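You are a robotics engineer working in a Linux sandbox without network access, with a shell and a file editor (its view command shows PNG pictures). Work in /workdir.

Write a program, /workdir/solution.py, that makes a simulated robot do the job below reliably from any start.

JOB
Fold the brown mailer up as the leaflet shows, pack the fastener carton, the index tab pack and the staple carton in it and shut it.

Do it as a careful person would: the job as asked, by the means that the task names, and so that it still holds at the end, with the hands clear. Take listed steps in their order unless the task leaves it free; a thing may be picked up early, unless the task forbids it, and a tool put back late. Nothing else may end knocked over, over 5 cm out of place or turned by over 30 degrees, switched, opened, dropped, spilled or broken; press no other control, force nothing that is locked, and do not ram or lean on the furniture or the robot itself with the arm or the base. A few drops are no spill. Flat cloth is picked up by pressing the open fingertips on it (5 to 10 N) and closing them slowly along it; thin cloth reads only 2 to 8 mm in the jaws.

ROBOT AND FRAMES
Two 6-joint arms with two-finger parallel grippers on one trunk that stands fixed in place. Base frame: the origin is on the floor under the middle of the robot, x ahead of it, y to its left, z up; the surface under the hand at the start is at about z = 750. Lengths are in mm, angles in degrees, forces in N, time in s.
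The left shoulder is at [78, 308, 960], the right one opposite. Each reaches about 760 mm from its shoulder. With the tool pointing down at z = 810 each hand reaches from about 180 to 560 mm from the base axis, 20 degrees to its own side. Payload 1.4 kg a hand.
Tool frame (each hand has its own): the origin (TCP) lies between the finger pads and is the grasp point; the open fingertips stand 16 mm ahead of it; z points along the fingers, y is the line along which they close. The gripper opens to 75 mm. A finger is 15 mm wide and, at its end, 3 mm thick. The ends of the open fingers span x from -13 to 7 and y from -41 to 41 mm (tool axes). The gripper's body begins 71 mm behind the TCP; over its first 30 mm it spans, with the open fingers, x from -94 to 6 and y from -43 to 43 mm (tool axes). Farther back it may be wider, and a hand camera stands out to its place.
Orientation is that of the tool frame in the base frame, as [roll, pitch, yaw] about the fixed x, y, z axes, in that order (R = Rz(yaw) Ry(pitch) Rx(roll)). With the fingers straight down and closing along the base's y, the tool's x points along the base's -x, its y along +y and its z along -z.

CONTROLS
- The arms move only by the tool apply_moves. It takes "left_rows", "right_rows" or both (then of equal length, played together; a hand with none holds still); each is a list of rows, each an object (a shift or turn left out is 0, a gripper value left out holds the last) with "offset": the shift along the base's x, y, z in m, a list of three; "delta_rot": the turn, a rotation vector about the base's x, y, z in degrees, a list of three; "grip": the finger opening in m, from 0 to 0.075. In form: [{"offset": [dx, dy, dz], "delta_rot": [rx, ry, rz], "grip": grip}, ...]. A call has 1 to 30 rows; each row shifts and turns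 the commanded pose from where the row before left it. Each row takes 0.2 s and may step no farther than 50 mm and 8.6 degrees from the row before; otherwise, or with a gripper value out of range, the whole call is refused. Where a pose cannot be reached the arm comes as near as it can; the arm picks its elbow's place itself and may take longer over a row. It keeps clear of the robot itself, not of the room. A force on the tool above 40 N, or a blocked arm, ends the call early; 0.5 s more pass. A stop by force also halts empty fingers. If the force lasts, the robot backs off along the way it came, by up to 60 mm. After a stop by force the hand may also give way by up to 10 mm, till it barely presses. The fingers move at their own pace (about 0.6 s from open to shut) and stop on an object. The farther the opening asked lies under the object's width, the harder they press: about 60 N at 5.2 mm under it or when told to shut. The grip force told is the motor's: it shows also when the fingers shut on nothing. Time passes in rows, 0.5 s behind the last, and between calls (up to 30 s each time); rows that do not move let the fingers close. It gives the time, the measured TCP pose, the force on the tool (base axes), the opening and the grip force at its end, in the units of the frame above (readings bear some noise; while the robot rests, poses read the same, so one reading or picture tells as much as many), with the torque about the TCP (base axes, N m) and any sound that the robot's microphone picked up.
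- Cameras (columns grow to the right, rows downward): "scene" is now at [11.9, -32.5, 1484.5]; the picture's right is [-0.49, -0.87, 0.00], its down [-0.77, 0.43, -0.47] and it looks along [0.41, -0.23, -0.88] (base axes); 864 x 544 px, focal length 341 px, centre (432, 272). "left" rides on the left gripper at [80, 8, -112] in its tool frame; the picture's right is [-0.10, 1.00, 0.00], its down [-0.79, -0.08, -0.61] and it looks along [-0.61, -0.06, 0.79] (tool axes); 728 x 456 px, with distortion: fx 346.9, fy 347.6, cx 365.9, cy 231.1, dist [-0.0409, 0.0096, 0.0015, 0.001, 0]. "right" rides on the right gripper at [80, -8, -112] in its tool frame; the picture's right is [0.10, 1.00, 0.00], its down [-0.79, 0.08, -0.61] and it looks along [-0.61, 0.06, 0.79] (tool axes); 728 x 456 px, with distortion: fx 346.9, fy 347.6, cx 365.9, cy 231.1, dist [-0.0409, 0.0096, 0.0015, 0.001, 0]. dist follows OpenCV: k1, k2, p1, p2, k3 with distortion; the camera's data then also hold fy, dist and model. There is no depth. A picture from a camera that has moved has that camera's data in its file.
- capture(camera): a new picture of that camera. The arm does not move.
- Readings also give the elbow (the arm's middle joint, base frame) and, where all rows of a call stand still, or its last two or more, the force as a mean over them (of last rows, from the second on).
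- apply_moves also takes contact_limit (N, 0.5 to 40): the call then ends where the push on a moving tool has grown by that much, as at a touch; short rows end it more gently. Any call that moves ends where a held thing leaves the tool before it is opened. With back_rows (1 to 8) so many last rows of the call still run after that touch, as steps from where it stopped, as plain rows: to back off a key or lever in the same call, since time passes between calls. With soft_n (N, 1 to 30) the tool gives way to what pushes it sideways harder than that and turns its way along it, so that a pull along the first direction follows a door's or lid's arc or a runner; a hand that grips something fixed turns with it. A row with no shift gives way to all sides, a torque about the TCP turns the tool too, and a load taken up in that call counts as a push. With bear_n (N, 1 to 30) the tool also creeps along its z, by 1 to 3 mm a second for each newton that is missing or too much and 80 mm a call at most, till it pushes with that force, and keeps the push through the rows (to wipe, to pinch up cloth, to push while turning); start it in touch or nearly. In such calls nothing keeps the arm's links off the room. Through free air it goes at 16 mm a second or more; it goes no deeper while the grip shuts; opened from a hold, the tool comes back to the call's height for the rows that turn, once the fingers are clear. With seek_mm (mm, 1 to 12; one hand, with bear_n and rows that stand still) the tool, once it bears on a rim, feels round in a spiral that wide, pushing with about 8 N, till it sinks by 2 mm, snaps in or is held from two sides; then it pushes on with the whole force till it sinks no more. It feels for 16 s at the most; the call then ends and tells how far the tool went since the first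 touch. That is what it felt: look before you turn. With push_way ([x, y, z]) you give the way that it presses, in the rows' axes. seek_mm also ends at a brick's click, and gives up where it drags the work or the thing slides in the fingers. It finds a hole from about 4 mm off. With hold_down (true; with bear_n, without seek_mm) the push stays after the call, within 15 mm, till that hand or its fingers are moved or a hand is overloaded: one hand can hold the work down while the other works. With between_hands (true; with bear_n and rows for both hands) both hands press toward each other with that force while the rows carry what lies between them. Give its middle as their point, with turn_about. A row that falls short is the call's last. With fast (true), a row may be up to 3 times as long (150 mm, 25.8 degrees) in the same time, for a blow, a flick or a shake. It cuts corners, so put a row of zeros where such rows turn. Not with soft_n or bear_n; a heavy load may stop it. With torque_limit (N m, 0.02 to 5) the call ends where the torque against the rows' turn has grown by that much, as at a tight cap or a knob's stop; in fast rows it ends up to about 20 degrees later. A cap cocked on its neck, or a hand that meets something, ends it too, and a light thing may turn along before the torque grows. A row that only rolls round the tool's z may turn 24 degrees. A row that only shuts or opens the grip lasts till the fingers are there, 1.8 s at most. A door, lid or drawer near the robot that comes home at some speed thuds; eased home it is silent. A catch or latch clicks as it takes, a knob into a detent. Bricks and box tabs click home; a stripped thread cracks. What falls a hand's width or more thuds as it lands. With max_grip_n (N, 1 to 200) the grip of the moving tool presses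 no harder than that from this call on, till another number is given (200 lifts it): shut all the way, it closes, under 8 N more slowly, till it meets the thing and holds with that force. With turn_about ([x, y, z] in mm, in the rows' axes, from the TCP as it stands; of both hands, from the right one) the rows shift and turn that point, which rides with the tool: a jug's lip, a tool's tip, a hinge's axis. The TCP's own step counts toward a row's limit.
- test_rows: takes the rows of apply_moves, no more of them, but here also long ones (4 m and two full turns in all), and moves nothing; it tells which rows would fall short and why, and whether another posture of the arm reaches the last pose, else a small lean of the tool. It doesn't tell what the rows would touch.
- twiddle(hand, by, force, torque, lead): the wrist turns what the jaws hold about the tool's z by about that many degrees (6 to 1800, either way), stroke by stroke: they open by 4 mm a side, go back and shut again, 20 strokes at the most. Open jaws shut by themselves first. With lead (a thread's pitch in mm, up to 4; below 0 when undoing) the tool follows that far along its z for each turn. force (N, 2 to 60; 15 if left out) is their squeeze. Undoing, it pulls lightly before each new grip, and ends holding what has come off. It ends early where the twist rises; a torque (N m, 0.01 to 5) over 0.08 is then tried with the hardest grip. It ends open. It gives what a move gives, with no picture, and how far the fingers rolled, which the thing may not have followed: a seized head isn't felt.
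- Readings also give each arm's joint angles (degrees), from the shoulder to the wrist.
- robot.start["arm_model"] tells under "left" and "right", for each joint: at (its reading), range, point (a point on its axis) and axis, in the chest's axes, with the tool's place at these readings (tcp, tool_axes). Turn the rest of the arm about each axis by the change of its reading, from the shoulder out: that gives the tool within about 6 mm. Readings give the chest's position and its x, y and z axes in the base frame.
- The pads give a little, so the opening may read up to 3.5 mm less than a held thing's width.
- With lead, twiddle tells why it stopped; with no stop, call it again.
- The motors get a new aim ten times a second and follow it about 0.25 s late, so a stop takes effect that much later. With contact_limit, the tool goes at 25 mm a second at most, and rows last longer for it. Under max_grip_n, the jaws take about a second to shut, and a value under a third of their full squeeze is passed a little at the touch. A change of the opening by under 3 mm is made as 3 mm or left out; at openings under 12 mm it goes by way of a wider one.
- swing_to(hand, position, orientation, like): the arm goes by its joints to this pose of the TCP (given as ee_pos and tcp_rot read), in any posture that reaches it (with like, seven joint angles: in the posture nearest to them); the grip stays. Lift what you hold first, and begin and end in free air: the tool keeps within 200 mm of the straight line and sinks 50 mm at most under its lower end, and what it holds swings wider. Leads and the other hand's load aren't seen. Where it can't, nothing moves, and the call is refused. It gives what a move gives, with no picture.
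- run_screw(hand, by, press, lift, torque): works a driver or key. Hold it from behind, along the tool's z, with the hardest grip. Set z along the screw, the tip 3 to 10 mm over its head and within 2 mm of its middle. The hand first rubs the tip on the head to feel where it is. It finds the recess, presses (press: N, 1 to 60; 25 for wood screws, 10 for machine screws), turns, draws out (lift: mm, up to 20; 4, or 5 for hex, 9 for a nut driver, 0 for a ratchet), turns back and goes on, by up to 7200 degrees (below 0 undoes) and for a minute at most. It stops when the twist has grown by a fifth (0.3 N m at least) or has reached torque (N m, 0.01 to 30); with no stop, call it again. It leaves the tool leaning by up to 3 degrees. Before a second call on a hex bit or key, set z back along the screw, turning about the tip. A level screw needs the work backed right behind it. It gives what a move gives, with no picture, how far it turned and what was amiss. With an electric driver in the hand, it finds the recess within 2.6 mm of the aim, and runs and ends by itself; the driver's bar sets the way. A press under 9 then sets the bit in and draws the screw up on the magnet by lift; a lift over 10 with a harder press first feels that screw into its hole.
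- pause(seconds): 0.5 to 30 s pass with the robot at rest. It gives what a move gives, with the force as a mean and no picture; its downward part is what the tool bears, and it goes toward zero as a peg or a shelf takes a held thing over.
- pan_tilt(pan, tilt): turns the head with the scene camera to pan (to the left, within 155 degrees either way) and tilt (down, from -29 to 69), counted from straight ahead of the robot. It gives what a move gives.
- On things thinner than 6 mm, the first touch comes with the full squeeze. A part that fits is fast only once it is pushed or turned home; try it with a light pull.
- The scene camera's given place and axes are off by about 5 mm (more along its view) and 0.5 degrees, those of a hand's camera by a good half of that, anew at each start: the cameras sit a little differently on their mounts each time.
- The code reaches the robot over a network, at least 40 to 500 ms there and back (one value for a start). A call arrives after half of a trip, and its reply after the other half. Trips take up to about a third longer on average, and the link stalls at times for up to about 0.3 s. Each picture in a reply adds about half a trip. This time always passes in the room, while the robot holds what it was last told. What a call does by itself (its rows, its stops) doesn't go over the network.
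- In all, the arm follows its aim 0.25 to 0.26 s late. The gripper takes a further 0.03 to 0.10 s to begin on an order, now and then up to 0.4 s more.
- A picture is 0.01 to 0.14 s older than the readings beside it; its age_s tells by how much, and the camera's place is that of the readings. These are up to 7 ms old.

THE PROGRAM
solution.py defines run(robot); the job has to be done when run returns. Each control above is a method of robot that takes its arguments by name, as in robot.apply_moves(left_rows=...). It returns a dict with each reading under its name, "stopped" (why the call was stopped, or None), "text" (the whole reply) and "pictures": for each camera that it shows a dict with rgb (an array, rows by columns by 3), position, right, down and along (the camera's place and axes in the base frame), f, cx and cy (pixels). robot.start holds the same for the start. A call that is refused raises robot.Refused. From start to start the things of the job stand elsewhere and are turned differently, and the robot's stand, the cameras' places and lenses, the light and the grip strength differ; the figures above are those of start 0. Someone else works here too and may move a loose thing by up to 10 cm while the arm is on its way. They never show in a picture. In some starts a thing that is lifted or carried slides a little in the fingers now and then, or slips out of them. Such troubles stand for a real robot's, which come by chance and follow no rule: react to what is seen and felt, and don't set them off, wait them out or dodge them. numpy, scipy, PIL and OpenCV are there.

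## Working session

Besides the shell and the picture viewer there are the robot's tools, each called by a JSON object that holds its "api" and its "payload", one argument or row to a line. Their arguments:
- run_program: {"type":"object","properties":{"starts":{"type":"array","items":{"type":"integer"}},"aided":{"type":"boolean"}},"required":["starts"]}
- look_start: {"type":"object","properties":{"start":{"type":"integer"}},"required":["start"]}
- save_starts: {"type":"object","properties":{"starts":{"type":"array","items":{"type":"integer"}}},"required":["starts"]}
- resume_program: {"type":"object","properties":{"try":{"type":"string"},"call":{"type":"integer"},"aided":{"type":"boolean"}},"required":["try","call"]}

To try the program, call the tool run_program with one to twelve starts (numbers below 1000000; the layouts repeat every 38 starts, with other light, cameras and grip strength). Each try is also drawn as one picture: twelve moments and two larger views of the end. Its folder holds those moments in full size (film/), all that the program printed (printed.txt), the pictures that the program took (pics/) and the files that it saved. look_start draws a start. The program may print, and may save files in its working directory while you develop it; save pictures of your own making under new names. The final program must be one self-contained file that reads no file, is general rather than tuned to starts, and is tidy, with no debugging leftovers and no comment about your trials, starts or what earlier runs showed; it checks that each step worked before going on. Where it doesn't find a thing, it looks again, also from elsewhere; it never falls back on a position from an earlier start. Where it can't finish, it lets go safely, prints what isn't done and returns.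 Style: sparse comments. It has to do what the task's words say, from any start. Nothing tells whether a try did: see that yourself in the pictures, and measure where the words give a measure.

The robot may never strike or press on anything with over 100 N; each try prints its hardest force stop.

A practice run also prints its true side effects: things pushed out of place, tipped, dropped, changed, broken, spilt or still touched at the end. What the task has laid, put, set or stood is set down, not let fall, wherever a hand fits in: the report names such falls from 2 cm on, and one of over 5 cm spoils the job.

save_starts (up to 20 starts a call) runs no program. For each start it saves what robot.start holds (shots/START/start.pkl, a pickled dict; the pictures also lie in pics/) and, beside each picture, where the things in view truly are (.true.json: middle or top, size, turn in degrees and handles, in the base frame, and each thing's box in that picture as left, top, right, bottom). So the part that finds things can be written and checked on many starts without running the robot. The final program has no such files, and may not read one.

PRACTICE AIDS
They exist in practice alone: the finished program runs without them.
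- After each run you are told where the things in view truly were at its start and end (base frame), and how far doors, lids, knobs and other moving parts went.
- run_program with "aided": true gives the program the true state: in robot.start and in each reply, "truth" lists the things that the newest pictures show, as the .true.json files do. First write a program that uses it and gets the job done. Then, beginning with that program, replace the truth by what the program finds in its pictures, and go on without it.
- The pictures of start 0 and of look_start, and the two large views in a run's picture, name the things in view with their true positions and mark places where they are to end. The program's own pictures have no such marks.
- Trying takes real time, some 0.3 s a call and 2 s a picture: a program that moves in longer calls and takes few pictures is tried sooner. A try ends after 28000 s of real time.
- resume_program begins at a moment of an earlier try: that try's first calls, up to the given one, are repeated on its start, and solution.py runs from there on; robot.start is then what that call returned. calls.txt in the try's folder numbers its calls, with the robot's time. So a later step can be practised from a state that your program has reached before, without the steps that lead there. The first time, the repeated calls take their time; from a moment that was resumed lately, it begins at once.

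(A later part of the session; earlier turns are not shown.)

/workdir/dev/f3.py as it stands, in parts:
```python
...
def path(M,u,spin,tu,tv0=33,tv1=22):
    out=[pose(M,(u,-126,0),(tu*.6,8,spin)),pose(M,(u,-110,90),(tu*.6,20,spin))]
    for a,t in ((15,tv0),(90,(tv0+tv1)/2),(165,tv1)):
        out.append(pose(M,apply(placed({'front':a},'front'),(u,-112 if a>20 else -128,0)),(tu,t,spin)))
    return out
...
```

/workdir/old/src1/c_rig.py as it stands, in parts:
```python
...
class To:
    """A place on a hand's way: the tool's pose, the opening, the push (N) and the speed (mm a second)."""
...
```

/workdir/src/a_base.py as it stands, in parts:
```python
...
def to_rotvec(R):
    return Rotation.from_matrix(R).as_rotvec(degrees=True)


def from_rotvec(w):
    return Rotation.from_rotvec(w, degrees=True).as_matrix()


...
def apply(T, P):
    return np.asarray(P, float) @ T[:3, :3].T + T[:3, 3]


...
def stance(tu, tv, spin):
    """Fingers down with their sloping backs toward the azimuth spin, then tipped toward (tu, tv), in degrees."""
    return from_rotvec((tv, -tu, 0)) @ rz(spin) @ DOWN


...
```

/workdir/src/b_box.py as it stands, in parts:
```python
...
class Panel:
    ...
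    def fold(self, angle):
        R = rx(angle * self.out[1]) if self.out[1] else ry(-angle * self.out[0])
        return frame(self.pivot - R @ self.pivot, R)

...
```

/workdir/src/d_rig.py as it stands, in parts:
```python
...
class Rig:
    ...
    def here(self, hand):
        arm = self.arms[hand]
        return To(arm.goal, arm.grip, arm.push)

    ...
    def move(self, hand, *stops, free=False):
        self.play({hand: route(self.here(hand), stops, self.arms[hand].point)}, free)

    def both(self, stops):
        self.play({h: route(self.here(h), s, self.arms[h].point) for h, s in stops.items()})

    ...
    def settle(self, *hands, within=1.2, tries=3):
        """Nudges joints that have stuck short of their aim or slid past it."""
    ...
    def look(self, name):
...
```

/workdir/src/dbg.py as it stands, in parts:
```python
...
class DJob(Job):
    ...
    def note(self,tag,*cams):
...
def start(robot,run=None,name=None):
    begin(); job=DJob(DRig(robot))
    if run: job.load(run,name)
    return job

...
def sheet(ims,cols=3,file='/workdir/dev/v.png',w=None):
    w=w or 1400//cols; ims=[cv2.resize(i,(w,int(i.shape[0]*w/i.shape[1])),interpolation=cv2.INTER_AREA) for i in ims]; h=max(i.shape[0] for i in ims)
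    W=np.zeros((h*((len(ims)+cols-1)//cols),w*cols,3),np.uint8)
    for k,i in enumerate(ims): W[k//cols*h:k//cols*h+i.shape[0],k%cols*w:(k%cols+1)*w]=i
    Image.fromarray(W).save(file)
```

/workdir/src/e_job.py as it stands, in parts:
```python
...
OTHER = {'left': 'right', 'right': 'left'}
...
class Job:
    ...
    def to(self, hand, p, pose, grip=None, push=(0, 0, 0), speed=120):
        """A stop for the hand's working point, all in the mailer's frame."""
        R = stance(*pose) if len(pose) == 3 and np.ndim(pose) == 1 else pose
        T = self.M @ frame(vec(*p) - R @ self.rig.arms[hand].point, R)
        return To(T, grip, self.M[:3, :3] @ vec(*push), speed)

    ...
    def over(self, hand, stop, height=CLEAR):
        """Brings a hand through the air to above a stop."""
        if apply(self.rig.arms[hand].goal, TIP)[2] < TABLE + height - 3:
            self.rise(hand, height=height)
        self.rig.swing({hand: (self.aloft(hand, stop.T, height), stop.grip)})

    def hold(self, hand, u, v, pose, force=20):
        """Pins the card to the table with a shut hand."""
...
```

{"api": "run_program", "payload": {
  "starts": [39,40],
  "aided": true
}}

```text
start 39: the program ran to its end; ended at 595 s after 314 calls; force stops 0; side effects: goods fasteners is still touched; picture: runs/058_start39/film.png
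truly, at the start (base frame, mm): brown mailer middle [374.0, -171.0, 751.0], turned -98.0 degrees; fastener carton middle [305.0, 196.0, 766.0], turned -94.0 degrees; brown mailer inside top [378.0, -172.0, 753.0], turned -98.0 degrees; index tab pack middle [390.0, 196.0, 766.0], turned -91.0 degrees; staple carton middle [475.0, 195.0, 766.0], turned -87.0 degrees; brown mailer front wall middle [284.0, -158.0, 751.0], turned to 0.0 degrees (shut 90.0, open 0.0); brown mailer left front ear middle [301.0, -44.0, 751.0], turned to -0.0 degrees (shut 90.0, open 0.0); brown mailer left outer wall middle [392.0, -44.0, 751.0], turned to -0.0 degrees (shut 90.0, open 0.0); brown mailer left wall top middle [398.0, -7.0, 751.0], turned to 0.0 degrees (shut 90.0, open 0.0); brown mailer right front ear middle [269.0, -273.0, 751.0], turned to -0.0 degrees (shut 90.0, open 0.0); brown mailer back wall middle [466.0, -184.0, 751.0], turned to -0.0 degrees (shut 90.0, open 0.0); brown mailer left inner wall middle [403.0, 30.0, 751.0], turned to 0.0 degrees (shut 90.0, open 0.0); brown mailer left back ear middle [480.0, -69.0, 751.0], turned to 0.0 degrees (shut 90.0, open 0.0); goods board middle [390.0, 196.0, 754.0], turned -91.0 degrees; brown mailer right outer wall middle [357.0, -298.0, 751.0], turned to -0.0 degrees (shut 90.0, open 0.0); brown mailer right wall top middle [351.0, -335.0, 751.0], turned to 0.0 degrees (shut 90.0, open 0.0)
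truly, at the end (base frame, mm): brown mailer middle [373.0, -133.0, 751.0], turned -71.0 degrees; fastener carton middle [334.0, 205.0, 766.0], turned -95.0 degrees; brown mailer inside top [377.0, -132.0, 753.0], turned -71.0 degrees; index tab pack middle [390.0, 195.0, 766.0], turned -91.0 degrees; staple carton middle [475.0, 195.0, 766.0], turned -87.0 degrees; goods board middle [390.0, 195.0, 754.0], turned -91.0 degrees; brown mailer left lid wing middle [394.0, -12.0, 876.0], turned to 0.1 degrees (shut 90.0, open 0.0); brown mailer left outer wall middle [342.0, -45.0, 786.0], turned to 89.6 degrees (shut 90.0, open 0.0); brown mailer left wall top middle [343.0, -48.0, 821.0], turned to 88.4 degrees (shut 90.0, open 0.0); brown mailer right front ear middle [373.0, -229.0, 784.0], turned to 89.6 degrees (shut 90.0, open 0.0); brown mailer right wall top middle [403.0, -219.0, 821.0], turned to 88.9 degrees (shut 90.0, open 0.0); brown mailer right outer wall middle [404.0, -222.0, 786.0], turned to 89.6 degrees (shut 90.0, open 0.0); brown mailer right inner wall middle [402.0, -215.0, 787.0], turned to 90.5 degrees (shut 90.0, open 0.0); brown mailer right lid wing middle [466.0, -215.0, 876.0], turned to 0.0 degrees (shut 90.0, open 0.0); brown mailer back wall middle [428.0, -114.0, 786.0], turned to 89.3 degrees (shut 90.0, open 0.0); brown mailer front wall middle [319.0, -153.0, 786.0], turned to 90.7 degrees (shut 90.0, open 0.0)
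truly, parts that move: brown mailer front wall turns from 90 (shut) to 0 (open) degrees: 0 at the start, 0 to 153.9 on the way, 90.7 at the end; brown mailer left front ear turns from 90 (shut) to 0 (open) degrees: -0 at the start, -54.5 to 161.7 on the way, 89.9 at the end; brown mailer left outer wall turns from 90 (shut) to 0 (open) degrees: -0 at the start, -1.4 to 90.4 on the way, 89.6 at the end; brown mailer left wall top turns from 90 (shut) to 0 (open) degrees: 0 at the start, 0 to 97.9 on the way, 88.4 at the end; brown mailer right front ear turns from 90 (shut) to 0 (open) degrees: -0 at the start, -49.6 to 161.2 on the way, 89.6 at the end; brown mailer back wall turns from 90 (shut) to 0 (open) degrees: -0 at the start, -0 to 92.4 on the way, 89.3 at the end; brown mailer left inner wall turns from 90 (shut) to 0 (open) degrees: 0 at the start, 0 to 109.6 on the way, 91 at the end; brown mailer left back ear turns from 90 (shut) to 0 (open) degrees: 0 at the start, 0 to 154.3 on the way, 89.7 at the end

start 40: the program ran to its end; ended at 325 s after 130 calls; force stops 0; side effects: none; picture: runs/058_start40/film.png
truly, at the start (base frame, mm): brown mailer middle [481.0, -269.0, 751.0], turned -79.0 degrees; fastener carton middle [440.0, 90.0, 766.0], turned -93.0 degrees; brown mailer inside top [485.0, -268.0, 753.0], turned -79.0 degrees; index tab pack middle [525.0, 90.0, 766.0], turned -90.0 degrees; staple carton middle [610.0, 90.0, 766.0], turned -87.0 degrees; brown mailer left front ear middle [370.0, -173.0, 751.0], turned to -0.0 degrees (shut 90.0, open 0.0); brown mailer front wall middle [391.0, -287.0, 751.0], turned to 0.0 degrees (shut 90.0, open 0.0); brown mailer left outer wall middle [456.0, -143.0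, 751.0], turned to -0.0 degrees (shut 90.0, open 0.0); brown mailer left wall top middle [449.0, -106.0, 751.0], turned to 0.0 degrees (shut 90.0, open 0.0); brown mailer left inner wall middle [441.0, -70.0, 751.0], turned to 0.0 degrees (shut 90.0, open 0.0); brown mailer right front ear middle [415.0, -400.0, 751.0], turned to -0.0 degrees (shut 90.0, open 0.0); brown mailer left back ear middle [547.0, -138.0, 751.0], turned to 0.0 degrees (shut 90.0, open 0.0); brown mailer back wall middle [571.0, -251.0, 751.0], turned to -0.0 degrees (shut 90.0, open 0.0); brown mailer right outer wall middle [506.0, -394.0, 751.0], turned to -0.0 degrees (shut 90.0, open 0.0); brown mailer right wall top middle [513.0, -432.0, 751.0], turned to 0.0 degrees (shut 90.0, open 0.0); brown mailer right inner wall middle [521.0, -468.0, 751.0], turned to 0.0 degrees (shut 90.0, open 0.0)
truly, at the end (base frame, mm): brown mailer middle [412.0, -228.0, 751.0], turned -49.0 degrees; fastener carton middle [440.0, 90.0, 766.0], turned -93.0 degrees; brown mailer inside top [415.0, -226.0, 753.0], turned -49.0 degrees; index tab pack middle [525.0, 90.0, 766.0], turned -90.0 degrees; staple carton middle [610.0, 90.0, 766.0], turned -87.0 degrees; brown mailer right front ear middle [419.0, -375.0, 752.0], turned to -0.0 degrees (shut 90.0, open 0.0); brown mailer front wall middle [342.0, -288.0, 752.0], turned to 0.0 degrees (shut 90.0, open 0.0); brown mailer left front ear middle [268.0, -200.0, 751.0], turned to -0.1 degrees (shut 90.0, open 0.0); brown mailer right outer wall middle [495.0, -325.0, 752.0], turned to 0.0 degrees (shut 90.0, open 0.0); brown mailer right wall top middle [520.0, -354.0, 752.0], turned to -0.1 degrees (shut 90.0, open 0.0); brown mailer right inner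 wall middle [544.0, -382.0, 752.0], turned to 0.0 degrees (shut 90.0, open 0.0); brown mailer left outer wall middle [328.0, -131.0, 752.0], turned to 0.0 degrees (shut 90.0, open 0.0); brown mailer left wall top middle [303.0, -103.0, 752.0], turned to 0.1 degrees (shut 90.0, open 0.0); brown mailer right back ear middle [556.0, -257.0, 752.0], turned to 0.0 degrees (shut 90.0, open 0.0); brown mailer back wall middle [481.0, -168.0, 751.0], turned to -0.0 degrees (shut 90.0, open 0.0); brown mailer left inner wall middle [279.0, -75.0, 752.0], turned to -0.0 degrees (shut 90.0, open 0.0)
truly, parts that move: brown mailer left front ear turns from 90 (shut) to 0 (open) degrees: -0 at the start, -0.1 to -0 on the way, -0.1 at the end; brown mailer front wall turns from 90 (shut) to 0 (open) degrees: 0 at the start, -0.7 to 0 on the way, 0 at the end; brown mailer left outer wall turns from 90 (shut) to 0 (open) degrees: -0 at the start, -0 to -0 on the way, 0 at the end; brown mailer left wall top turns from 90 (shut) to 0 (open) degrees: 0 at the start, 0 to 0.1 on the way, 0.1 at the end; brown mailer left inner wall turns from 90 (shut) to 0 (open) degrees: 0 at the start, 0 to 0 on the way, -0 at the end; brown mailer right front ear turns from 90 (shut) to 0 (open) degrees: -0 at the start, -0 to -0 on the way, -0 at the end; brown mailer left back ear turns from 90 (shut) to 0 (open) degrees: 0 at the start, 0 to 0.3 on the way, 0.3 at the end; brown mailer back wall turns from 90 (shut) to 0 (open) degrees: -0 at the start, -0 to 0.2 on the way, -0 at the end
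```

```bash
cd /workdir; cut -c1-220 runs/058_start39/out.txt | sed -E 's/ (F|B|lfe|rfe|lbe|rbe|lo|ro|lt|rt|li|ri)=(89|90)\.[0-9]//g' | tail -100; echo ------; cut -c1-220 runs/058_start40/out.txt | tail -40
```

```text
#46 96s short [array([0.8, 0.3, 0. ]), array([ 5.7, -0.5,  0. ])]: M=380,-227,752 -55 t0   L[-111.5   71.     1.6]o0 R[217.6  -5.3   2.6]o0
#47 97s short [array([1.4, 1.6, 0. ]), array([-0.9, -0.3,  0. ])]: M=381,-229,752 -54 t0   L[-110.6   69.8    1.5]o0 R[221.1   0.3   2.6]o0
#52 106s dragged [ 382.6 -228.2] -54.4: M=382,-229,752 -54 t0  
#74 159s survey [4, 4] 0.68 [ 382.1 -229.6] -54.4: M=382,-229,752 -54 t0  
== checkpoint place_blank at call 74
#76 168s hold left: M=382,-229,752 -54 t0   L[-29.9  79.9 -12.3]o0
#83 182s peeled 1.6: M=391,-223,784 -54 t35 F=9.0 B=34.5 lo=4.0 ro=3.5  L[-29.6  76.1 -11.6]o0 R[ 55.2 -86.  113.4]o40
#86 187s let go: M=382,-229,758 -54 t6 B=6.3  L[-29.6  82.4 -12. ]o0 R[  50.7 -136.5    8.5]o40
#90 197s pinned: M=382,-230,754 -54 t2 F=13.1 B=7.5  L[-44.4  34.2 -11.6]o0 R[  58.6 -113.1    3.4]o40
#93 211s flat front: M=383,-230,751 -53 t0 F=153.9 B=7.6 lfe=-54.5 rfe=-49.6  L[-44.   34.5 -12.5]o0 R[ 57.3 -14.8  24.1]o40
#97 215s set front: M=383,-230,751 -53 t0 B=7.6 lfe=-29.2 rfe=-26.5  L[-44.2  34.2 -12.4]o0 R[ 57.8 -66.3  90.8]o40
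== checkpoint crease_front_wall at call 98
#100 224s located [ 384.1 -230.4] -53.5 base=8.2(0/1) back=8.3(0/0) left front ear=-29.6(7/11) right front ear=-26.9(30/31) front=90.5(67/71) [358 391]: M=384,-229,760 -53 t8 B=8.3 lfe=-29.2 rfe=-26.5 
#102 231s hold right: M=383,-230,751 -53 t0 B=8.6 rfe=-26.5  R[45.7 25.6  0.8]o0
#108 242s wedged: M=383,-230,751 -53 t0 B=8.6 rfe=-26.5  L[-142.8  103.1   -1.6]o0 R[45.7 25.6  0.8]o0
#111 254s flat left back ear: M=383,-230,751 -53 t0 B=7.2 rfe=-26.5 lbe=154.3  L[-51.3 100.4  24.9]o0 R[45.7 25.6  0.8]o0
#115 258s set left back ear: M=383,-230,751 -53 t0 B=7.3 rfe=-26.5 lbe=91.7  L[-99.3  97.7 104.5]o0 R[45.6 25.7  0.8]o0
#118 265s located [ 383.9 -230.2] -53.6 base=8.1(1/2) back=8.3(0/0) front=90.0(67/71) [396 428]: M=384,-229,760 -53 t8 B=8.2 lfe=-29.2 rfe=-26.5 
#124 275s pinched front: M=386,-228,760 -53 t8 B=8.2 lfe=-29.2 rfe=-26.4 lbe=91.7  R[ 30.3 -50.7  61.7]o2
#128 280s located [ 380.8 -231.1] -84.1 back=8.0(1/1) front=88.9(54/72) [367 448]: M=380,-230,751 -84 t0 B=9.0 lfe=-29.2 rfe=-26.4  R[ 33.6 -59.9  43.7]o2
#133 300s flat left front ear: M=381,-231,751 -85 t0 B=9.1 lfe=161.7 rfe=-26.4  L[-52.8 -38.7  42.8]o0 R[ 33.4 -59.5  43.5]o2
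#137 304s set left front ear: M=381,-231,751 -85 t0 B=9.1 lfe=96.2 rfe=-26.4  L[-103.   -18.4  100.1]o0 R[ 33.4 -59.5  43.5]o2
#141 313s located [ 382.3 -231.9] -84.9 base=8.2(1/1) back=7.8(2/2) front=89.4(82/87) [406 469]: M=382,-231,760 -85 t9 B=9.4 lfe=96.1 rfe=-26.4 
#147 325s pinched front: M=382,-231,760 -84 t9 B=9.4 lfe=96.1 rfe=-26.4  L[-50.5 -51.6  57. ]o2
#151 330s located [ 387. -228.] -91.8 back=8.8(0/2) front=88.1(60/87) [306 469]: M=386,-227,752 -92 t0 B=9.8 lfe=96.1 rfe=-26.4  L[-50.2 -60.8  36.8]o2
#156 349s flat right front ear: M=385,-227,752 -92 t0 B=9.8 lfe=96.1 rfe=161.2  L[-50.2 -60.8  36.8]o2 R[ 55.3 -39.1  39.2]o0
#160 352s set right front ear: M=385,-227,751 -92 t0 B=9.8 lfe=96.1 rfe=95.7  L[-50.2 -60.8  36.8]o2 R[106.1 -15.2  96.7]o0
#166 363s wedged: M=385,-227,752 -92 t0 B=9.8 lfe=96.1 rfe=95.7  L[-50.1 -60.8  36.8]o2 R[151.  103.7   2.1]o0
#169 375s flat right back ear: M=386,-226,751 -91 t0 B=7.4 lfe=96.1 rfe=95.6 rbe=161.4  L[-50.6 -60.5  36.7]o2 R[55.9 97.5 20.1]o0
#173 379s set right back ear: M=386,-226,752 -91 t0 B=7.4 lfe=96.1 rfe=95.6 rbe=95.8  L[-50.6 -60.7  36.7]o2 R[105.2  97.5  97.1]o0
== checkpoint crease_ears at call 174
#175 382s located [ 387.4 -226.3] -91.5 back=6.6(13/17) right back ear=95.1(37/40) [355 534]: M=386,-226,752 -91 t0 B=7.4 lfe=96.1 rfe=95.6 rbe=95.8  L[-49.1 -60.8  36.7]o2
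#180 391s pinched right back ear: M=386,-226,752 -91 t0 B=7.4 lfe=96.1 rfe=95.6 rbe=94.8  L[-49.2 -61.   36.7]o2 R[90.5 81.1 23.6]o2
#183 403s raised: M=385,-226,752 -92 t0 B=61.6 lfe=96.1 rfe=95.6 rbe=95.1  L[-49.2 -61.2  36.7]o2 R[90.7 53.4 35.4]o2
#188 411s located [ 386.5 -226.3] -91.9 back=27.7(13/15) right back ear=95.0(33/45) [352 544]: M=385,-226,752 -92 t0 B=28.6 lfe=96.1 rfe=95.6 rbe=95.2  L[-48.8 -60.5  36.7]o2
#194 421s pinched right back ear: M=385,-226,751 -92 t0 B=28.5 lfe=96.1 rfe=95.6 rbe=95.2  L[-48.8 -60.7  36.7]o2 R[88.8 76.5 37.5]o2
#197 432s raised: M=383,-227,752 -93 t0 B=81.1 lfe=96.1 rfe=95.6 rbe=95.0  L[-48.7 -60.8  36.7]o2 R[91.7 38.5 39.8]o2
#202 440s located [ 385.6 -226.8] -92.5 back=38.6(22/50) right back ear=95.4(35/44) [357 606]: M=384,-226,752 -92 t0 B=39.6 lfe=96.1 rfe=95.6 rbe=95.4  L[-48.7 -60.1  36.7]o2
#205 448s pinched right back ear: M=384,-226,751 -92 t0 B=36.6 lfe=96.1 rfe=95.6 rbe=94.4  L[-48.6 -60.1  36.7]o2 R[88.8 70.3 44.6]o2
#213 463s raised: M=395,-232,751 -89 t0 B=92.4 lfe=96.1 rfe=95.6 rbe=99.2  R[91.4 23.7 35.3]o2
#214 463s located [ 395.6 -231.8] -89.4 back=92.1(31/53) front=91.1(86/99) [359 580]: M=395,-232,751 -89 t0 B=92.4 lfe=96.1 rfe=95.6 rbe=99.2  R[87.6 28.8 35.3]o2
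== checkpoint raise_back_wall at call 214
#216 465s located [ 395.5 -232.1] -89.4 back=92.9(29/53) front=91.5(86/99) [358 580]: M=395,-232,751 -89 t0 B=92.4 lfe=96.1 rfe=95.6 rbe=99.3  R[87.6 30.9 37.1]o2
#218 466s located [ 397.  -232.1] -89.2 back=88.8(27/53) front=91.5(85/99) [367 591]: M=396,-232,752 -89 t0 B=88.3 lfe=96.1 rfe=95.6 rbe=99.4  R[87.5 34.3 39.6]o2
== checkpoint ease_back_wall at call 218
#224 475s tilted: M=396,-232,758 -89 t4 B=88.1 rfe=95.6 rbe=98.9 ro=3.8  L[-256.    -3.6   13.7]o0 R[89.5 34.8 40.8]o2
#227 478s wedged: M=395,-232,751 -89 t0 rfe=95.6 rbe=99.2 lo=5.0 lt=2.4 li=2.1  L[-229.8   -1.    -1.2]o0 R[87.5 34.3 39. ]o2
#230 486s upright: M=394,-233,751 -88 t0 lfe=96.1 rfe=95.6 rbe=100.1 lt=6.2 li=5.5  L[-86.8  -0.1 114.1]o0 R[87.4 34.3 38.8]o2
#232 487s rolled: M=392,-234,751 -87 t0 lfe=96.0 rfe=95.5 lbe=91.6 rbe=101.4 lt=27.4 li=14.0  L[-71.6  -5.6 101.3]o20 R[87.6 34.3 38.8]o2
#234 489s rolled: M=392,-235,751 -86 t0 lfe=96.0 rfe=95.5 lbe=91.6 rbe=101.8 lt=54.4 li=12.7  L[-77.5  -1.   77.7]o62 R[87.7 34.4 38.7]o2
#236 491s rolled: M=392,-235,751 -86 t0 lfe=96.0 rfe=95.5 lbe=91.6 rbe=101.8 lo=85.6 lt=88.0 li=24.6  L[-79.   -2.8  51. ]o56 R[87.6 34.4 38.7]o2
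#238 492s rolled: M=392,-235,751 -86 t0 lfe=95.8 rfe=95.5 lbe=91.6 rbe=101.8 lo=86.2 lt=82.6 li=40.5  L[-75.9   2.7  48.8]o46 R[87.6 34.4 38.7]o2
#240 494s deep: M=392,-235,751 -86 t0 rfe=95.5 rbe=101.8 lt=97.9 li=57.1  L[-75.2  -0.1  15.8]o36 R[87.6 34.5 38.7]o2
   !! 241 stopped in row 7 (left hand): the held thing left the tool; the commanded pose is now the measured one
   !! 242 stopped in row 2 (left hand): the held thing left the tool; the commanded pose is now the measured one
   !! 243 stopped in row 2 (left hand): the held thing left the tool; the commanded pose is now the measured one
#245 499s closed: M=393,-235,751 -87 t0 rfe=95.5 rbe=101.7 lt=76.1 li=104.1  L[-86.5  -0.2  14.9]o10 R[88.4 34.3 38.9]o2
#247 502s squeezed: M=393,-235,752 -87 t0 rfe=95.5 rbe=101.5 lt=76.2 li=104.0  L[-86.8   0.5  14.9]o9 R[88.3 34.3 38.9]o2
   !! 249 heard: click, click
#251 506s pressed 2: M=393,-235,751 -87 t0 rfe=95.5 rbe=101.5  L[-87.2 -44.2  75. ]o18 R[88.6 34.3 38.7]o2
#255 512s wall: M=394,-234,752 -87 t0 rfe=95.4 rbe=101.2 li=92.0  L[-87.5   3.6  20.6]o9 R[87.9 34.5 38.8]o2
#259 520s located [ 395.1 -231.4] -87.9 back=89.0(16/46) front=90.0(74/99) right back ear=97.8(27/35) right front ear=96.5(26/28) [314 547]: M=393,-231,753 -88 t0 rfe=95.4 rbe=95.7  L[-89.7   5.7  21.6]o9
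#262 524s located [ 384.6 -103.1] -94.0 back=88.9(30/63) front=90.0(86/99) right back ear=97.9(10/26) right front ear=98.8(14/25) [328 505]: M=383,-101,752 -94 t0 rfe=95.4 rbe=95.6  L[-91.9   5.6  16.4]o9
== checkpoint left at call 262
#266 529s tilted: M=382,-98,758 -94 t4   L[-94.8   5.7  16.6]o9 R[255.9  -1.2  13.3]o0
#269 533s wedged: M=382,-97,752 -94 t0 ro=5.8 rt=3.0 ri=2.6  L[-91.9   5.6  16. ]o9 R[232.3  -3.3   0.8]o0
#272 541s upright: M=382,-97,752 -94 t0 rfe=95.4 rbe=95.6 rt=6.1 ri=5.4  L[-92.2   5.7  15.8]o9 R[ 87.8  -2.  111.9]o0
#274 542s rolled: M=382,-97,751 -94 t0 rfe=95.4 rbe=95.6 rt=32.8 ri=13.7  L[-92.3   5.7  15.8]o9 R[73.2 -6.9 97.1]o20
#276 544s rolled: M=382,-97,751 -94 t0 rfe=95.4 rbe=95.6 rt=62.7 ri=12.6  L[-92.3   5.7  15.8]o9 R[81.8 -5.1 73.2]o62
#278 545s rolled: M=382,-97,751 -94 t0 rfe=95.4 rbe=95.6 ro=83.8 rt=85.2 ri=26.2  L[-92.3   5.7  15.8]o9 R[78.6 -2.5 54.4]o56
#280 546s rolled: M=382,-97,751 -94 t0 rfe=95.4 rbe=94.7 ro=85.6 rt=74.0 ri=53.3  L[-92.3   5.7  15.8]o9 R[76.3  1.5 47.1]o46
#282 548s deep: M=382,-97,751 -94 t0 rt=97.5 ri=58.7  L[-92.    5.7  15.8]o9 R[76.1 -5.6  8.4]o37
   !! 283 stopped in row 7 (right hand): the held thing left the tool; the commanded pose is now the measured one
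#285 552s closed: M=382,-97,751 -94 t0 rt=69.2 ri=109.5  L[-92.5   5.7  15.9]o9 R[87.7 -4.7  9.9]o10
#287 554s squeezed: M=382,-97,752 -94 t0 rt=74.3 ri=106.0  L[-92.2   5.6  15.7]o9 R[88.8 -5.  10. ]o9
   !! 289 heard: click, click
#291 559s pressed 2: M=382,-97,751 -94 t0   L[-92.1   5.9  15.5]o9 R[ 93.2 -50.3  73.8]o19
#295 564s wall: M=382,-97,752 -94 t0   L[-92.1   5.7  15.7]o9 R[88.8  4.7 25. ]o9
#303 582s located [ 373.8 -134.4] -70.8 lid=-0.0(1/2) [400 517]: M=373,-133,751 -71 t0  
== checkpoint fold_sides at call 303
#308 588s carton [308.  193.2 758. ] 85.4 [304.9 199.1 758. ] 85.2: M=373,-133,751 -71 t0 lt=88.4 
#313 595s sunk -8.2: M=373,-133,751 -71 t0 lt=88.4 
Traceback (most recent call last):
  File "solution.py", line 6, in run
    try: job.work()
         ~~~~~~~~^^
  File "/workdir/src/e_job.py", line 755, in work
    getattr(self, step)()
    ~~~~~~~~~~~~~~~~~~~^^
  File "/workdir/src/e_job.py", line 730, in pack_goods
    self.pack(name, level)
    ~~~~~~~~~^^^^^^^^^^^^^
  File "/workdir/src/e_job.py", line 551, in pack
    self.pick(name)
    ~~~~~~~~~^^^^^^
  File "/workdir/src/e_job.py", line 540, in pick
    raise Trouble(f'a finger has come down on the {name}')
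a_base.Trouble: a finger has come down on the fastener carton

#314 595s FAILED: M=373,-133,751 -71 t0 lt=88.4 
------
#43 104s short [array([-2.4,  2.4,  0. ]), array([0.2, 4. , 0. ])]: M=402,-230,752 -54 t0   L[-137.1   53.3    0.1]o0 R[195.  -22.9   2.3]o0
#48 114s dragged [ 397.5 -233.2] -54.9: M=402,-230,752 -54 t0  
#48 114s drag [(-115, 85, 2.7), (205, -30, 2.7)] 102: M=402,-230,752 -54 t0  
#51 126s short [array([-8.6,  1.2,  0. ]), array([-0.7,  2.2,  0. ])]: M=402,-230,752 -54 t0   L[-119.6   78.3    0.7]o0 R[202.  -27.4   2.4]o0
#52 127s short [array([-8.1,  0.9,  0. ]), array([-0.8,  2.1,  0. ])]: M=402,-230,752 -54 t0   L[-120.1   78.2    0.6]o0 R[201.9 -27.3   2.4]o0
#53 128s short [array([-6. ,  0.3,  0. ]), array([-0.7,  1.1,  0. ])]: M=401,-230,752 -54 t0   L[-121.8   76.8    0.7]o0 R[201.1 -26.8   2.2]o0
#54 129s short [array([-4.8,  0.3,  0. ]), array([-0.7,  0.6,  0. ])]: M=401,-230,752 -53 t0   L[-122.6   75.8    0.6]o0 R[200.7 -26.5   2.3]o0
#55 131s short [array([-4.3,  0.1,  0. ]), array([-0.7,  0.4,  0. ])]: M=401,-229,752 -53 t0   L[-123.1   75.5    0.4]o0 R[200.5 -26.4   2.3]o0
#56 132s short [array([-3.2, -0.1,  0. ]), array([-0.7, -0.1,  0. ])]: M=400,-229,752 -53 t0   L[-123.8   74.7    0.5]o0 R[200.1 -26.1   2.3]o0
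#61 142s dragged [ 394.9 -232.2] -54.0: M=400,-229,752 -53 t0  
#83 201s survey [4, 4] 0.65 [ 393.9 -233. ] -54.0: M=400,-229,752 -53 t0  
== checkpoint place_blank at call 83
#85 212s hold left: M=400,-229,752 -53 t0   L[-31.2  81.2 -14.2]o0
#94 230s peeled 17.0: M=400,-229,752 -53 t0   L[-30.8  74.1 -12.5]o0 R[ 59.7 -58.8 123.2]o40
#97 236s let go: M=400,-230,752 -53 t0   L[-30.7  80.9 -12.8]o0 R[  46.2 -133.9    9.6]o40
#101 247s pinned: M=411,-228,751 -49 t0   L[-46.1  36.1 -13.3]o0 R[  56.5 -114.5    4.2]o40
#104 262s flat front: M=412,-228,751 -49 t0   L[-46.1  35.5 -13.4]o0 R[70.4  6.2  6. ]o40
#108 267s set front: M=412,-228,751 -49 t0   L[-46.   35.3 -13.4]o0 R[ 55.4 -67.9  90.6]o40
== checkpoint crease_front_wall at call 109
#111 276s located [ 406.1 -232.9] -50.0 base=-1.6(1/1) back=-1.4(0/0) left front ear=-13.2(23/32) right front ear=-5.6(15/22) front=13.5(3/36) [302 379]: M=412,-228,751 -49 t0  
#113 284s hold right: M=412,-228,751 -49 t0   R[45.6 22.5  0.2]o0
#119 298s wedged: M=412,-228,751 -49 t0   L[-145.1  103.1   -1.7]o0 R[45.7 22.5  0.1]o0
#122 310s flat left back ear: M=412,-228,751 -49 t0   L[-56.  103.6  12. ]o0 R[45.7 22.6  0.2]o0
#126 315s set left back ear: M=412,-228,751 -49 t0   L[-97.  105.8 106.1]o0 R[45.7 22.6  0.2]o0
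#129 323s located [ 405.7 -232.7] -50.0 base=1.2(1/1) back=1.5(0/0) front=3.5(32/36) [327 395]: M=412,-228,751 -49 t0  
 ~~~~~~~~~~^^^^^^^^^^^^^^^^^^^^^^^^^^^^^^^^^^^^^^^^^^
  File "/workdir/src/e_job.py", line 221, in pinch
    self.over(hand, before)
    ~~~~~~~~~^^^^^^^^^^^^^^
  File "/workdir/src/e_job.py", line 203, in over
    self.rig.swing({hand: (self.aloft(hand, stop.T, height), stop.grip)})
    ~~~~~~~~~~~~~~^^^^^^^^^^^^^^^^^^^^^^^^^^^^^^^^^^^^^^^^^^^^^^^^^^^^^^^
  File "/workdir/src/d_rig.py", line 127, in swing
    self.play(paths, free=True)
    ~~~~~~~~~^^^^^^^^^^^^^^^^^^
  File "/workdir/src/d_rig.py", line 54, in play
    raise Trouble(f'the {h} arm cannot reach {row.T[:3, 3].round()} {q.round()}')
a_base.Trouble: the right arm cannot reach [ 218. -388.  921.] [-42.  27. 105.  90.  64. -48.]

#130 323s FAILED: M=412,-228,751 -49 t0  
```

```bash
cd /workdir; for d in runs/058_start39 runs/058_start40; do ls -l --time-style=full-iso $d | awk '{print $7,$9}' | sort | sed -n '2p;$p'; ls $d/pics | wc -l; done; nproc; grep -n "peeled\|hold left\|survey\|leaflet\|dragged" runs/058_start40/out.txt | cut -c1-200; ls runs/058_start40 | head -40; ls runs/058_start39 | tail -30
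```

```text
00:00:00.000000000 calls.txt
15:03:51.411728266 film
178
00:00:00.000000000 calls.txt
14:51:54.827702076 film
78
2
1:#23 59s survey [4, 3] 0.57 [ 475.2 -273.1] -79.7: M=481,-269,751 -79 t0  
2:#24 59s leaflet 837.0: M=481,-269,751 -79 t0  
10:#37 89s dragged [ 410.6 -236.6] -59.3: M=416,-233,752 -58 t0  
16:#48 114s dragged [ 397.5 -233.2] -54.9: M=402,-230,752 -54 t0  
24:#61 142s dragged [ 394.9 -232.2] -54.0: M=400,-229,752 -53 t0  
25:#83 201s survey [4, 4] 0.65 [ 393.9 -233. ] -54.0: M=400,-229,752 -53 t0  
27:#85 212s hold left: M=400,-229,752 -53 t0   L[-31.2  81.2 -14.2]o0
28:#94 230s peeled 17.0: M=400,-229,752 -53 t0   L[-30.8  74.1 -12.5]o0 R[ 59.7 -58.8 123.2]o40
calls.txt
ck_crease_front_wall.pkl
ck_place_blank.pkl
film
film.png
out.txt
pics
printed.txt
solution.py
v_094_peeled_scene.jpg
v_094_peeled_scene.pkl
v_097_let_scene.jpg
v_097_let_scene.pkl
v_101_pinned_scene.jpg
v_101_pinned_scene.pkl
v_104_flat_scene.jpg
v_104_flat_scene.pkl
v_107_set_scene.jpg
v_107_set_scene.pkl
v_108_set_right.jpg
v_108_set_right.pkl
v_122_flat_scene.jpg
v_122_flat_scene.pkl
v_125_set_scene.jpg
v_125_set_scene.pkl
v_126_set_left.jpg
v_126_set_left.pkl
v_130_FAILED_scene.jpg
v_130_FAILED_scene.pkl
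v_255_wall_scene.jpg
v_255_wall_scene.pkl
v_266_tilted_scene.jpg
v_266_tilted_scene.pkl
v_269_wedged_scene.jpg
v_269_wedged_scene.pkl
v_272_upright_scene.jpg
v_272_upright_scene.pkl
v_274_rolled_scene.jpg
v_274_rolled_scene.pkl
v_276_rolled_scene.jpg
v_276_rolled_scene.pkl
v_278_rolled_scene.jpg
v_278_rolled_scene.pkl
v_280_rolled_scene.jpg
v_280_rolled_scene.pkl
v_282_deep_scene.jpg
v_282_deep_scene.pkl
v_285_closed_scene.jpg
v_285_closed_scene.pkl
v_287_squeezed_scene.jpg
v_287_squeezed_scene.pkl
v_291_pressed_scene.jpg
v_291_pressed_scene.pkl
v_295_wall_scene.jpg
v_295_wall_scene.pkl
v_308_carton_left.jpg
v_308_carton_left.pkl
v_314_FAILED_scene.jpg
v_314_FAILED_scene.pkl
```

```bash
cd /workdir; cat dev/show.py; cat > /tmp/a.py <<'E'
import sys; sys.path.insert(0,'/workdir/src')
from dbg import *
ims=[np.array(Image.open('runs/058_start39/v_308_carton_left.jpg')),np.array(Image.open('runs/058_start39/v_314_FAILED_scene.jpg'))]
sheet(ims,2)
E
python /tmp/a.py; tail -12 runs/058_start39/calls.txt | cut -c1-200
```

```text
import sys,glob,os
from PIL import Image,ImageDraw
run=sys.argv[1] if len(sys.argv)>1 and sys.argv[1]!='-' else sorted(glob.glob('/workdir/runs/*'))[-1]
pat=sys.argv[2] if len(sys.argv)>2 else '*'
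cols=int(sys.argv[3]) if len(sys.argv)>3 else 4
box=eval(sys.argv[4]) if len(sys.argv)>4 else (300,120,660,400)
fs=sorted(set(f for p in pat.split(',') for f in glob.glob(f'{run}/v_{p}*.jpg')))
w=1400//cols; h=w*7//9
if not fs: sys.exit()
W=Image.new('RGB',(w*cols,h*((len(fs)+cols-1)//cols)))
for i,f in enumerate(fs):
    im=Image.open(f)
    if 'scene' in f: im=im.crop(box).resize((w,h),Image.LANCZOS)
    else: im=im.rotate(180).crop((70,0,656,456)).resize((w,h),Image.LANCZOS)
    ImageDraw.Draw(im).text((3,3),os.path.basename(f)[2:-4],fill=(0,255,255))
    W.paste(im,((i%cols)*w,(i//cols)*h))
W.save('/workdir/dev/v.png')
303 581.5 s capture
304 582.7 s pan_tilt
305 582.7 s capture
306 588.2 s apply_moves
307 588.3 s capture
308 588.4 s capture
309 589.8 s apply_moves
310 590.9 s apply_moves
311 591.9 s apply_moves
312 592.9 s apply_moves
313 594.8 s apply_moves
314 594.9 s capture
```

View /workdir/dev/v.png

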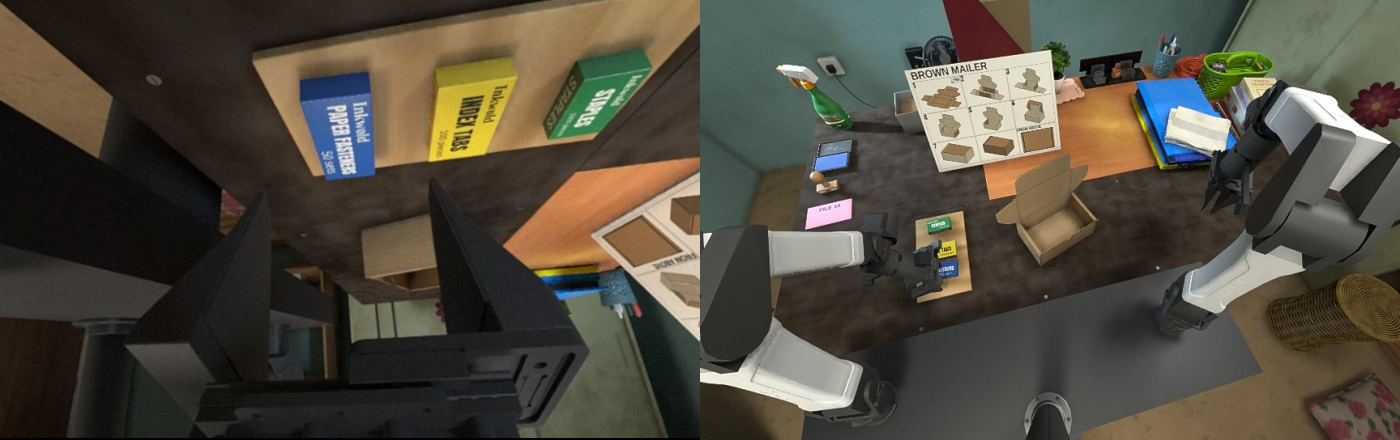

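```bash
cd /workdir; cat > solution.py <<'E'
import sys; sys.path.insert(0,'/workdir/src')
from dbg import *
import traceback
def peel(self, hand, name, edge, pose, force, angle, down=2):
        rig, panel, edge, R = self.rig, PANELS[name], vec(*edge, 0), stance(*pose)
        out, lever = panel.out, (edge - panel.pivot) @ panel.out
        rig.arms[hand].point = vec(6, 20 * np.sign(R[:, 1] @ out), 16)
        pin = rig.here(OTHER[hand])
        def braced(share):
            return To(pin.T, push=pin.push + self.M[:3, :3] @ (share * force * out), speed=10)
        def tipped(a):
            return from_rotvec(a * np.cross((0, 0, 1), out)) @ R
        def pressing(a, speed):
            T = panel.fold(a)
            push = T[:3, :3] @ (-force * np.interp(a, (0, 9), (.7, 1)) * out + (0, 0, min(a / 7, 1.4)))
            return self.to(hand, apply(T, edge), tipped(a / 2), push=push, speed=speed)
        def n(t): self.note(t+f' {to_rotvec((inv(self.M)@rig.arms[hand].pose)[:3,:3]@R.T)}','scene')
        self.over(hand, self.to(hand, edge + 8 * out, R, 40))
        rig.move(hand, self.to(hand, edge + 8 * out + (0, 0, 8), R, speed=90))
        rig.settle(hand); n('above')
        rig.move(hand, self.to(hand, edge + 7 * out, R, push=(0, 0, -down), speed=18)); n('down')
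        rig.move(hand, self.to(hand, edge, R, push=(0, 0, -down), speed=18)); n('at')
        rig.both({hand: [self.to(hand, edge, R, push=-.7 * force * out + (0, 0, -down), speed=10)], OTHER[hand]: [braced(.6)]}); n('loaded')
        rig.look('right')
        rig.move(hand, pressing(0, 5)); n('0')
        rig.move(hand, pressing(250 / lever, 6)); n('1')
        rig.move(hand, pressing(600 / lever, 12)); n('2')
        rig.move(hand, pressing(8, 30)); n('8')
        rig.both({hand: [To(rig.arms[hand].goal, speed=12)], OTHER[hand]: [braced(0)]})
        rig.move(hand, self.to(hand, edge + 9 * out + (0, 0, 10), tipped(4), speed=50))
def run(robot):
    job=start(robot,'058_start40','place_blank'); rig=job.rig; job.errors=True; rig.watch=('back wall',)
    job.hold('left', -20, 85, (34, 10, 70), 22)
    peel(job,'right', 'base', (52, -126.2), (6, 6, -6), 10, 38)
    peel(job,'right', 'base', (52, -126.2), (6, 6, -6), 10, 38, 5)
    peel(job,'right', 'base', (52, -126.2), (6, 6, -6), 14, 38, 5)
E
(for i in $(seq 1 20); do sleep 15; top -b -n1 | head -12 | tail -6; done > /tmp/top.log 2>&1 &)
```

```text
(no output)
```

{"api": "resume_program", "payload": {
  "try": "058_start40",
  "call": 83,
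  "aided": true
}}

```text
start 40: the program ran to its end; ended at 290 s after 71 calls; force stops 0; side effects: mailer back is still touched; picture: runs/059_start40/film.png
truly, at the start (base frame, mm): brown mailer middle [481.0, -269.0, 751.0], turned -79.0 degrees; fastener carton middle [440.0, 90.0, 766.0], turned -93.0 degrees; brown mailer inside top [485.0, -268.0, 753.0], turned -79.0 degrees; index tab pack middle [525.0, 90.0, 766.0], turned -90.0 degrees; staple carton middle [610.0, 90.0, 766.0], turned -87.0 degrees; brown mailer left front ear middle [370.0, -173.0, 751.0], turned to -0.0 degrees (shut 90.0, open 0.0); brown mailer front wall middle [391.0, -287.0, 751.0], turned to 0.0 degrees (shut 90.0, open 0.0); brown mailer left outer wall middle [456.0, -143.0, 751.0], turned to -0.0 degrees (shut 90.0, open 0.0); brown mailer left wall top middle [449.0, -106.0, 751.0], turned to 0.0 degrees (shut 90.0, open 0.0); brown mailer left inner wall middle [441.0, -70.0, 751.0], turned to 0.0 degrees (shut 90.0, open 0.0); brown mailer right front ear middle [415.0, -400.0, 751.0], turned to -0.0 degrees (shut 90.0, open 0.0); brown mailer left back ear middle [547.0, -138.0, 751.0], turned to 0.0 degrees (shut 90.0, open 0.0); brown mailer back wall middle [571.0, -251.0, 751.0], turned to -0.0 degrees (shut 90.0, open 0.0); brown mailer right outer wall middle [506.0, -394.0, 751.0], turned to -0.0 degrees (shut 90.0, open 0.0); brown mailer right wall top middle [513.0, -432.0, 751.0], turned to 0.0 degrees (shut 90.0, open 0.0); brown mailer right inner wall middle [521.0, -468.0, 751.0], turned to 0.0 degrees (shut 90.0, open 0.0)
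truly, at the end (base frame, mm): brown mailer middle [405.0, -230.0, 752.0], turned -51.0 degrees; fastener carton middle [440.0, 90.0, 766.0], turned -93.0 degrees; brown mailer inside top [408.0, -228.0, 753.0], turned -51.0 degrees; index tab pack middle [525.0, 90.0, 766.0], turned -90.0 degrees; staple carton middle [610.0, 90.0, 766.0], turned -87.0 degrees; brown mailer back wall middle [476.0, -172.0, 751.0], turned to 0.1 degrees (shut 90.0, open 0.0); brown mailer front wall middle [334.0, -288.0, 752.0], turned to 0.4 degrees (shut 90.0, open 0.0); brown mailer right front ear middle [408.0, -377.0, 752.0], turned to -0.0 degrees (shut 90.0, open 0.0); brown mailer left back ear middle [402.0, -83.0, 752.0], turned to 0.1 degrees (shut 90.0, open 0.0); brown mailer lid middle [546.0, -115.0, 752.0], turned to 0.0 degrees (shut 90.0, open 0.0); brown mailer left outer wall middle [324.0, -131.0, 752.0], turned to 0.1 degrees (shut 90.0, open 0.0); brown mailer left lid wing middle [478.0, -32.0, 752.0], turned to 0.0 degrees (shut 90.0, open 0.0); brown mailer right back ear middle [548.0, -263.0, 752.0], turned to 0.0 degrees (shut 90.0, open 0.0); brown mailer right outer wall middle [486.0, -329.0, 752.0], turned to 0.1 degrees (shut 90.0, open 0.0); brown mailer left wall top middle [300.0, -102.0, 752.0], turned to 0.1 degrees (shut 90.0, open 0.0); brown mailer left front ear middle [262.0, -198.0, 752.0], turned to -0.0 degrees (shut 90.0, open 0.0)
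truly, parts that move: brown mailer left front ear turns from 90 (shut) to 0 (open) degrees: -0 at the start, -0 to -0 on the way, -0 at the end; brown mailer front wall turns from 90 (shut) to 0 (open) degrees: 0 at the start, 0 to 4.2 on the way, 0.4 at the end; brown mailer left outer wall turns from 90 (shut) to 0 (open) degrees: -0 at the start, -0 to 1.5 on the way, 0.1 at the end; brown mailer left wall top turns from 90 (shut) to 0 (open) degrees: 0 at the start, 0 to 0.1 on the way, 0.1 at the end; brown mailer left inner wall turns from 90 (shut) to 0 (open) degrees: 0 at the start, 0 to 0 on the way, 0 at the end; brown mailer right front ear turns from 90 (shut) to 0 (open) degrees: -0 at the start, -0 to -0 on the way, -0 at the end; brown mailer left back ear turns from 90 (shut) to 0 (open) degrees: 0 at the start, 0 to 0.1 on the way, 0.1 at the end; brown mailer back wall turns from 90 (shut) to 0 (open) degrees: -0 at the start, -0 to 7.5 on the way, 0.1 at the end
```

```bash
cd /workdir; dev/o 40 | sed -E 's/M=[0-9,-]+ -?[0-9]+ //; s/L\[[^]]*\]o0 e\[[^]]*\] p\[[^]]*\]//'; head -20 /tmp/top.log
```

```text
#85 212s hold left: t0 B=-0.0  
#89 218s above [0.1 0.1 0.1]: t0 B=-0.0   R[  52.6 -133.6    8.1]o40 e[0.6 0.6 0.1] p[0. 0. 0.]
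#91 220s down [-0.1  0.2 -0. ]: t0 B=-0.0   R[  51.5 -135.     0.1]o40 e[-0.5 -1.8  0.1] p[ 0.  0. -2.]
#93 222s at [-1.4 -0.1  0.1]: t0 B=-0.0   R[  52.  -134.     0.1]o40 e[ 0.  -7.8  0.1] p[ 0.  0. -2.]
#95 224s loaded [ 0.2  0.2 -0.2]: t0 B=-0.0   R[  51.  -123.7    1.1]o40 e[-1.   2.5  1.1] p[-0.  7. -2.]
#98 226s 0 [ 0.2  0.2 -0.2]: t0 B=-0.0   R[  51.2 -123.5    1.2]o41 e[-0.8  2.7  1.2] p[-0.  7.  0.]
#100 228s 1 [ 1.3  0.7 -0.1]: t1 B=0.8   R[  49.9 -122.3    4.2]o40 e[-2.1  3.8 -0.1] p[-0.   7.5  0. ]
#102 230s 2 [2.3 0.4 0. ]: t2 B=2.3   R[  50.1 -122.    10.1]o41 e[-1.9  4.  -0.3] p[0.  8.1 0. ]
#104 232s 8 [5.  0.4 0. ]: t6 F=3.4 B=6.4   R[  50.2 -119.5   26.5]o41 e[-1.8  5.1  0.9] p[ 0.   9.7 -0.2]
#113 245s above [ 1.1 -1.1  0.1]: t0 B=0.0   R[  59.2 -129.3   10.1]o40 e[7.2 4.9 2.1] p[0. 0. 0.]
#115 247s down [-0.2 -0.5 -0.1]: t0 B=0.0   R[  55.3 -135.6   -0.4]o40 e[ 3.3 -2.4 -0.4] p[ 0.  0. -5.]
#117 249s at [-2.  -0.8  0.4]: t0 B=0.0   R[  55.7 -134.6   -0. ]o40 e[ 3.7 -8.4 -0. ] p[ 0.  0. -5.]
#119 251s loaded [-0.3 -0.6  0.2]: t0 B=-0.0   R[  55.7 -123.5    0.4]o40 e[3.7 2.7 0.4] p[-0.  7. -5.]
#122 253s 0 [-0.2 -0.6  0.2]: t0 B=-0.0   R[  55.8 -123.1    0.6]o40 e[3.8 3.1 0.6] p[-0.  7.  0.]
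#124 255s 1 [ 1.4 -0.  -0.4]: t2 B=1.5   R[  54.6 -121.8    5.7]o40 e[2.6 4.3 1.3] p[-0.   7.5  0. ]
#126 257s 2 [2.5 0.  0.1]: t3 B=2.9   R[  54.5 -121.5   10.1]o41 e[ 2.5  4.5 -0.4] p[0.  8.1 0. ]
#128 259s 8 [ 5.2 -0.3 -0.3]: t7 F=3.2 B=6.9   R[  54.5 -119.2   26.3]o41 e[2.5 5.4 0.7] p[ 0.   9.7 -0.2]
#137 272s above [ 0.4 -0.2  0.3]: t0 B=0.0   R[  53.4 -131.7    8.9]o40 e[1.4 2.5 0.9] p[0. 0. 0.]
#139 274s down [-0.3 -0.2  0.3]: t0 B=0.0   R[  51.7 -135.4   -0.1]o40 e[-0.3 -2.2 -0.1] p[ 0.  0. -5.]
#141 275s at [-1.7 -0.1  0.1]: t0 B=0.0   R[  52.  -134.3   -0.2]o40 e[-0.  -8.1 -0.2] p[ 0.  0. -5.]
#143 277s loaded [ 0.3  0.1 -0.1]: t0 B=0.0   R[  52.2 -122.2    0.5]o41 e[0.2 4.  0.5] p[-0.   9.8 -5. ]
#146 280s 0 [ 0.3  0.1 -0.1]: t0 B=0.0   R[  52.2 -121.7    1. ]o41 e[0.2 4.5 1. ] p[-0.   9.8  0. ]
#148 282s 1 [ 1.9  0.2 -0.3]: t2 B=1.7   R[  53.3 -119.4    6.5]o41 e[1.3 6.8 2.1] p[ 0.  10.4 -0.1]
#150 284s 2 [ 3.1 -0.1 -0.1]: t3 B=3.4   R[  53.9 -118.    12.2]o41 e[1.9 8.  1.7] p[ 0.  11.3 -0.2]
#152 286s 8 [ 6.5 -1.2 -0.2]: t7 F=4.2 B=7.5   R[  58.4 -112.7   29.2]o41 e[ 6.4 11.9  3.6] p[ 0.  13.6 -0.8]
  PID USER      PR  NI    VIRT    RES    SHR S  %CPU  %MEM     TIME+ COMMAND
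    1 root      10 -10   66016  13688  10052 S   0.0   0.3   1:31.37 process_a+
    2 root      20   0       0      0      0 S   0.0   0.0   0:00.01 kthreadd
    3 root      20   0       0      0      0 S   0.0   0.0   0:00.00 pool_work+
    4 root       0 -20       0      0      0 I   0.0   0.0   0:00.00 kworker/R+
    5 root       0 -20       0      0      0 I   0.0   0.0   0:00.00 kworker/R+
  PID USER      PR  NI    VIRT    RES    SHR S  %CPU  %MEM     TIME+ COMMAND
    1 root      10 -10   66532  14004  10052 S   4.9   0.3   1:31.41 process_a+
    2 root      20   0       0      0      0 S   0.0   0.0   0:00.01 kthreadd
    3 root      20   0       0      0      0 S   0.0   0.0   0:00.00 pool_work+
    4 root       0 -20       0      0      0 I   0.0   0.0   0:00.00 kworker/R+
    5 root       0 -20       0      0      0 I   0.0   0.0   0:00.00 kworker/R+
  PID USER      PR  NI    VIRT    RES    SHR S  %CPU  %MEM     TIME+ COMMAND
    1 root      10 -10   66028  13696  10052 S   0.0   0.3   1:31.46 process_a+
    2 root      20   0       0      0      0 S   0.0   0.0   0:00.01 kthreadd
    3 root      20   0       0      0      0 S   0.0   0.0   0:00.00 pool_work+
    4 root       0 -20       0      0      0 I   0.0   0.0   0:00.00 kworker/R+
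    5 root       0 -20       0      0      0 I   0.0   0.0   0:00.00 kworker/R+
  PID USER      PR  NI    VIRT    RES    SHR S  %CPU  %MEM     TIME+ COMMAND
    1 root      10 -10   66028  13696  10052 S   0.0   0.3   1:31.49 process_a+
```

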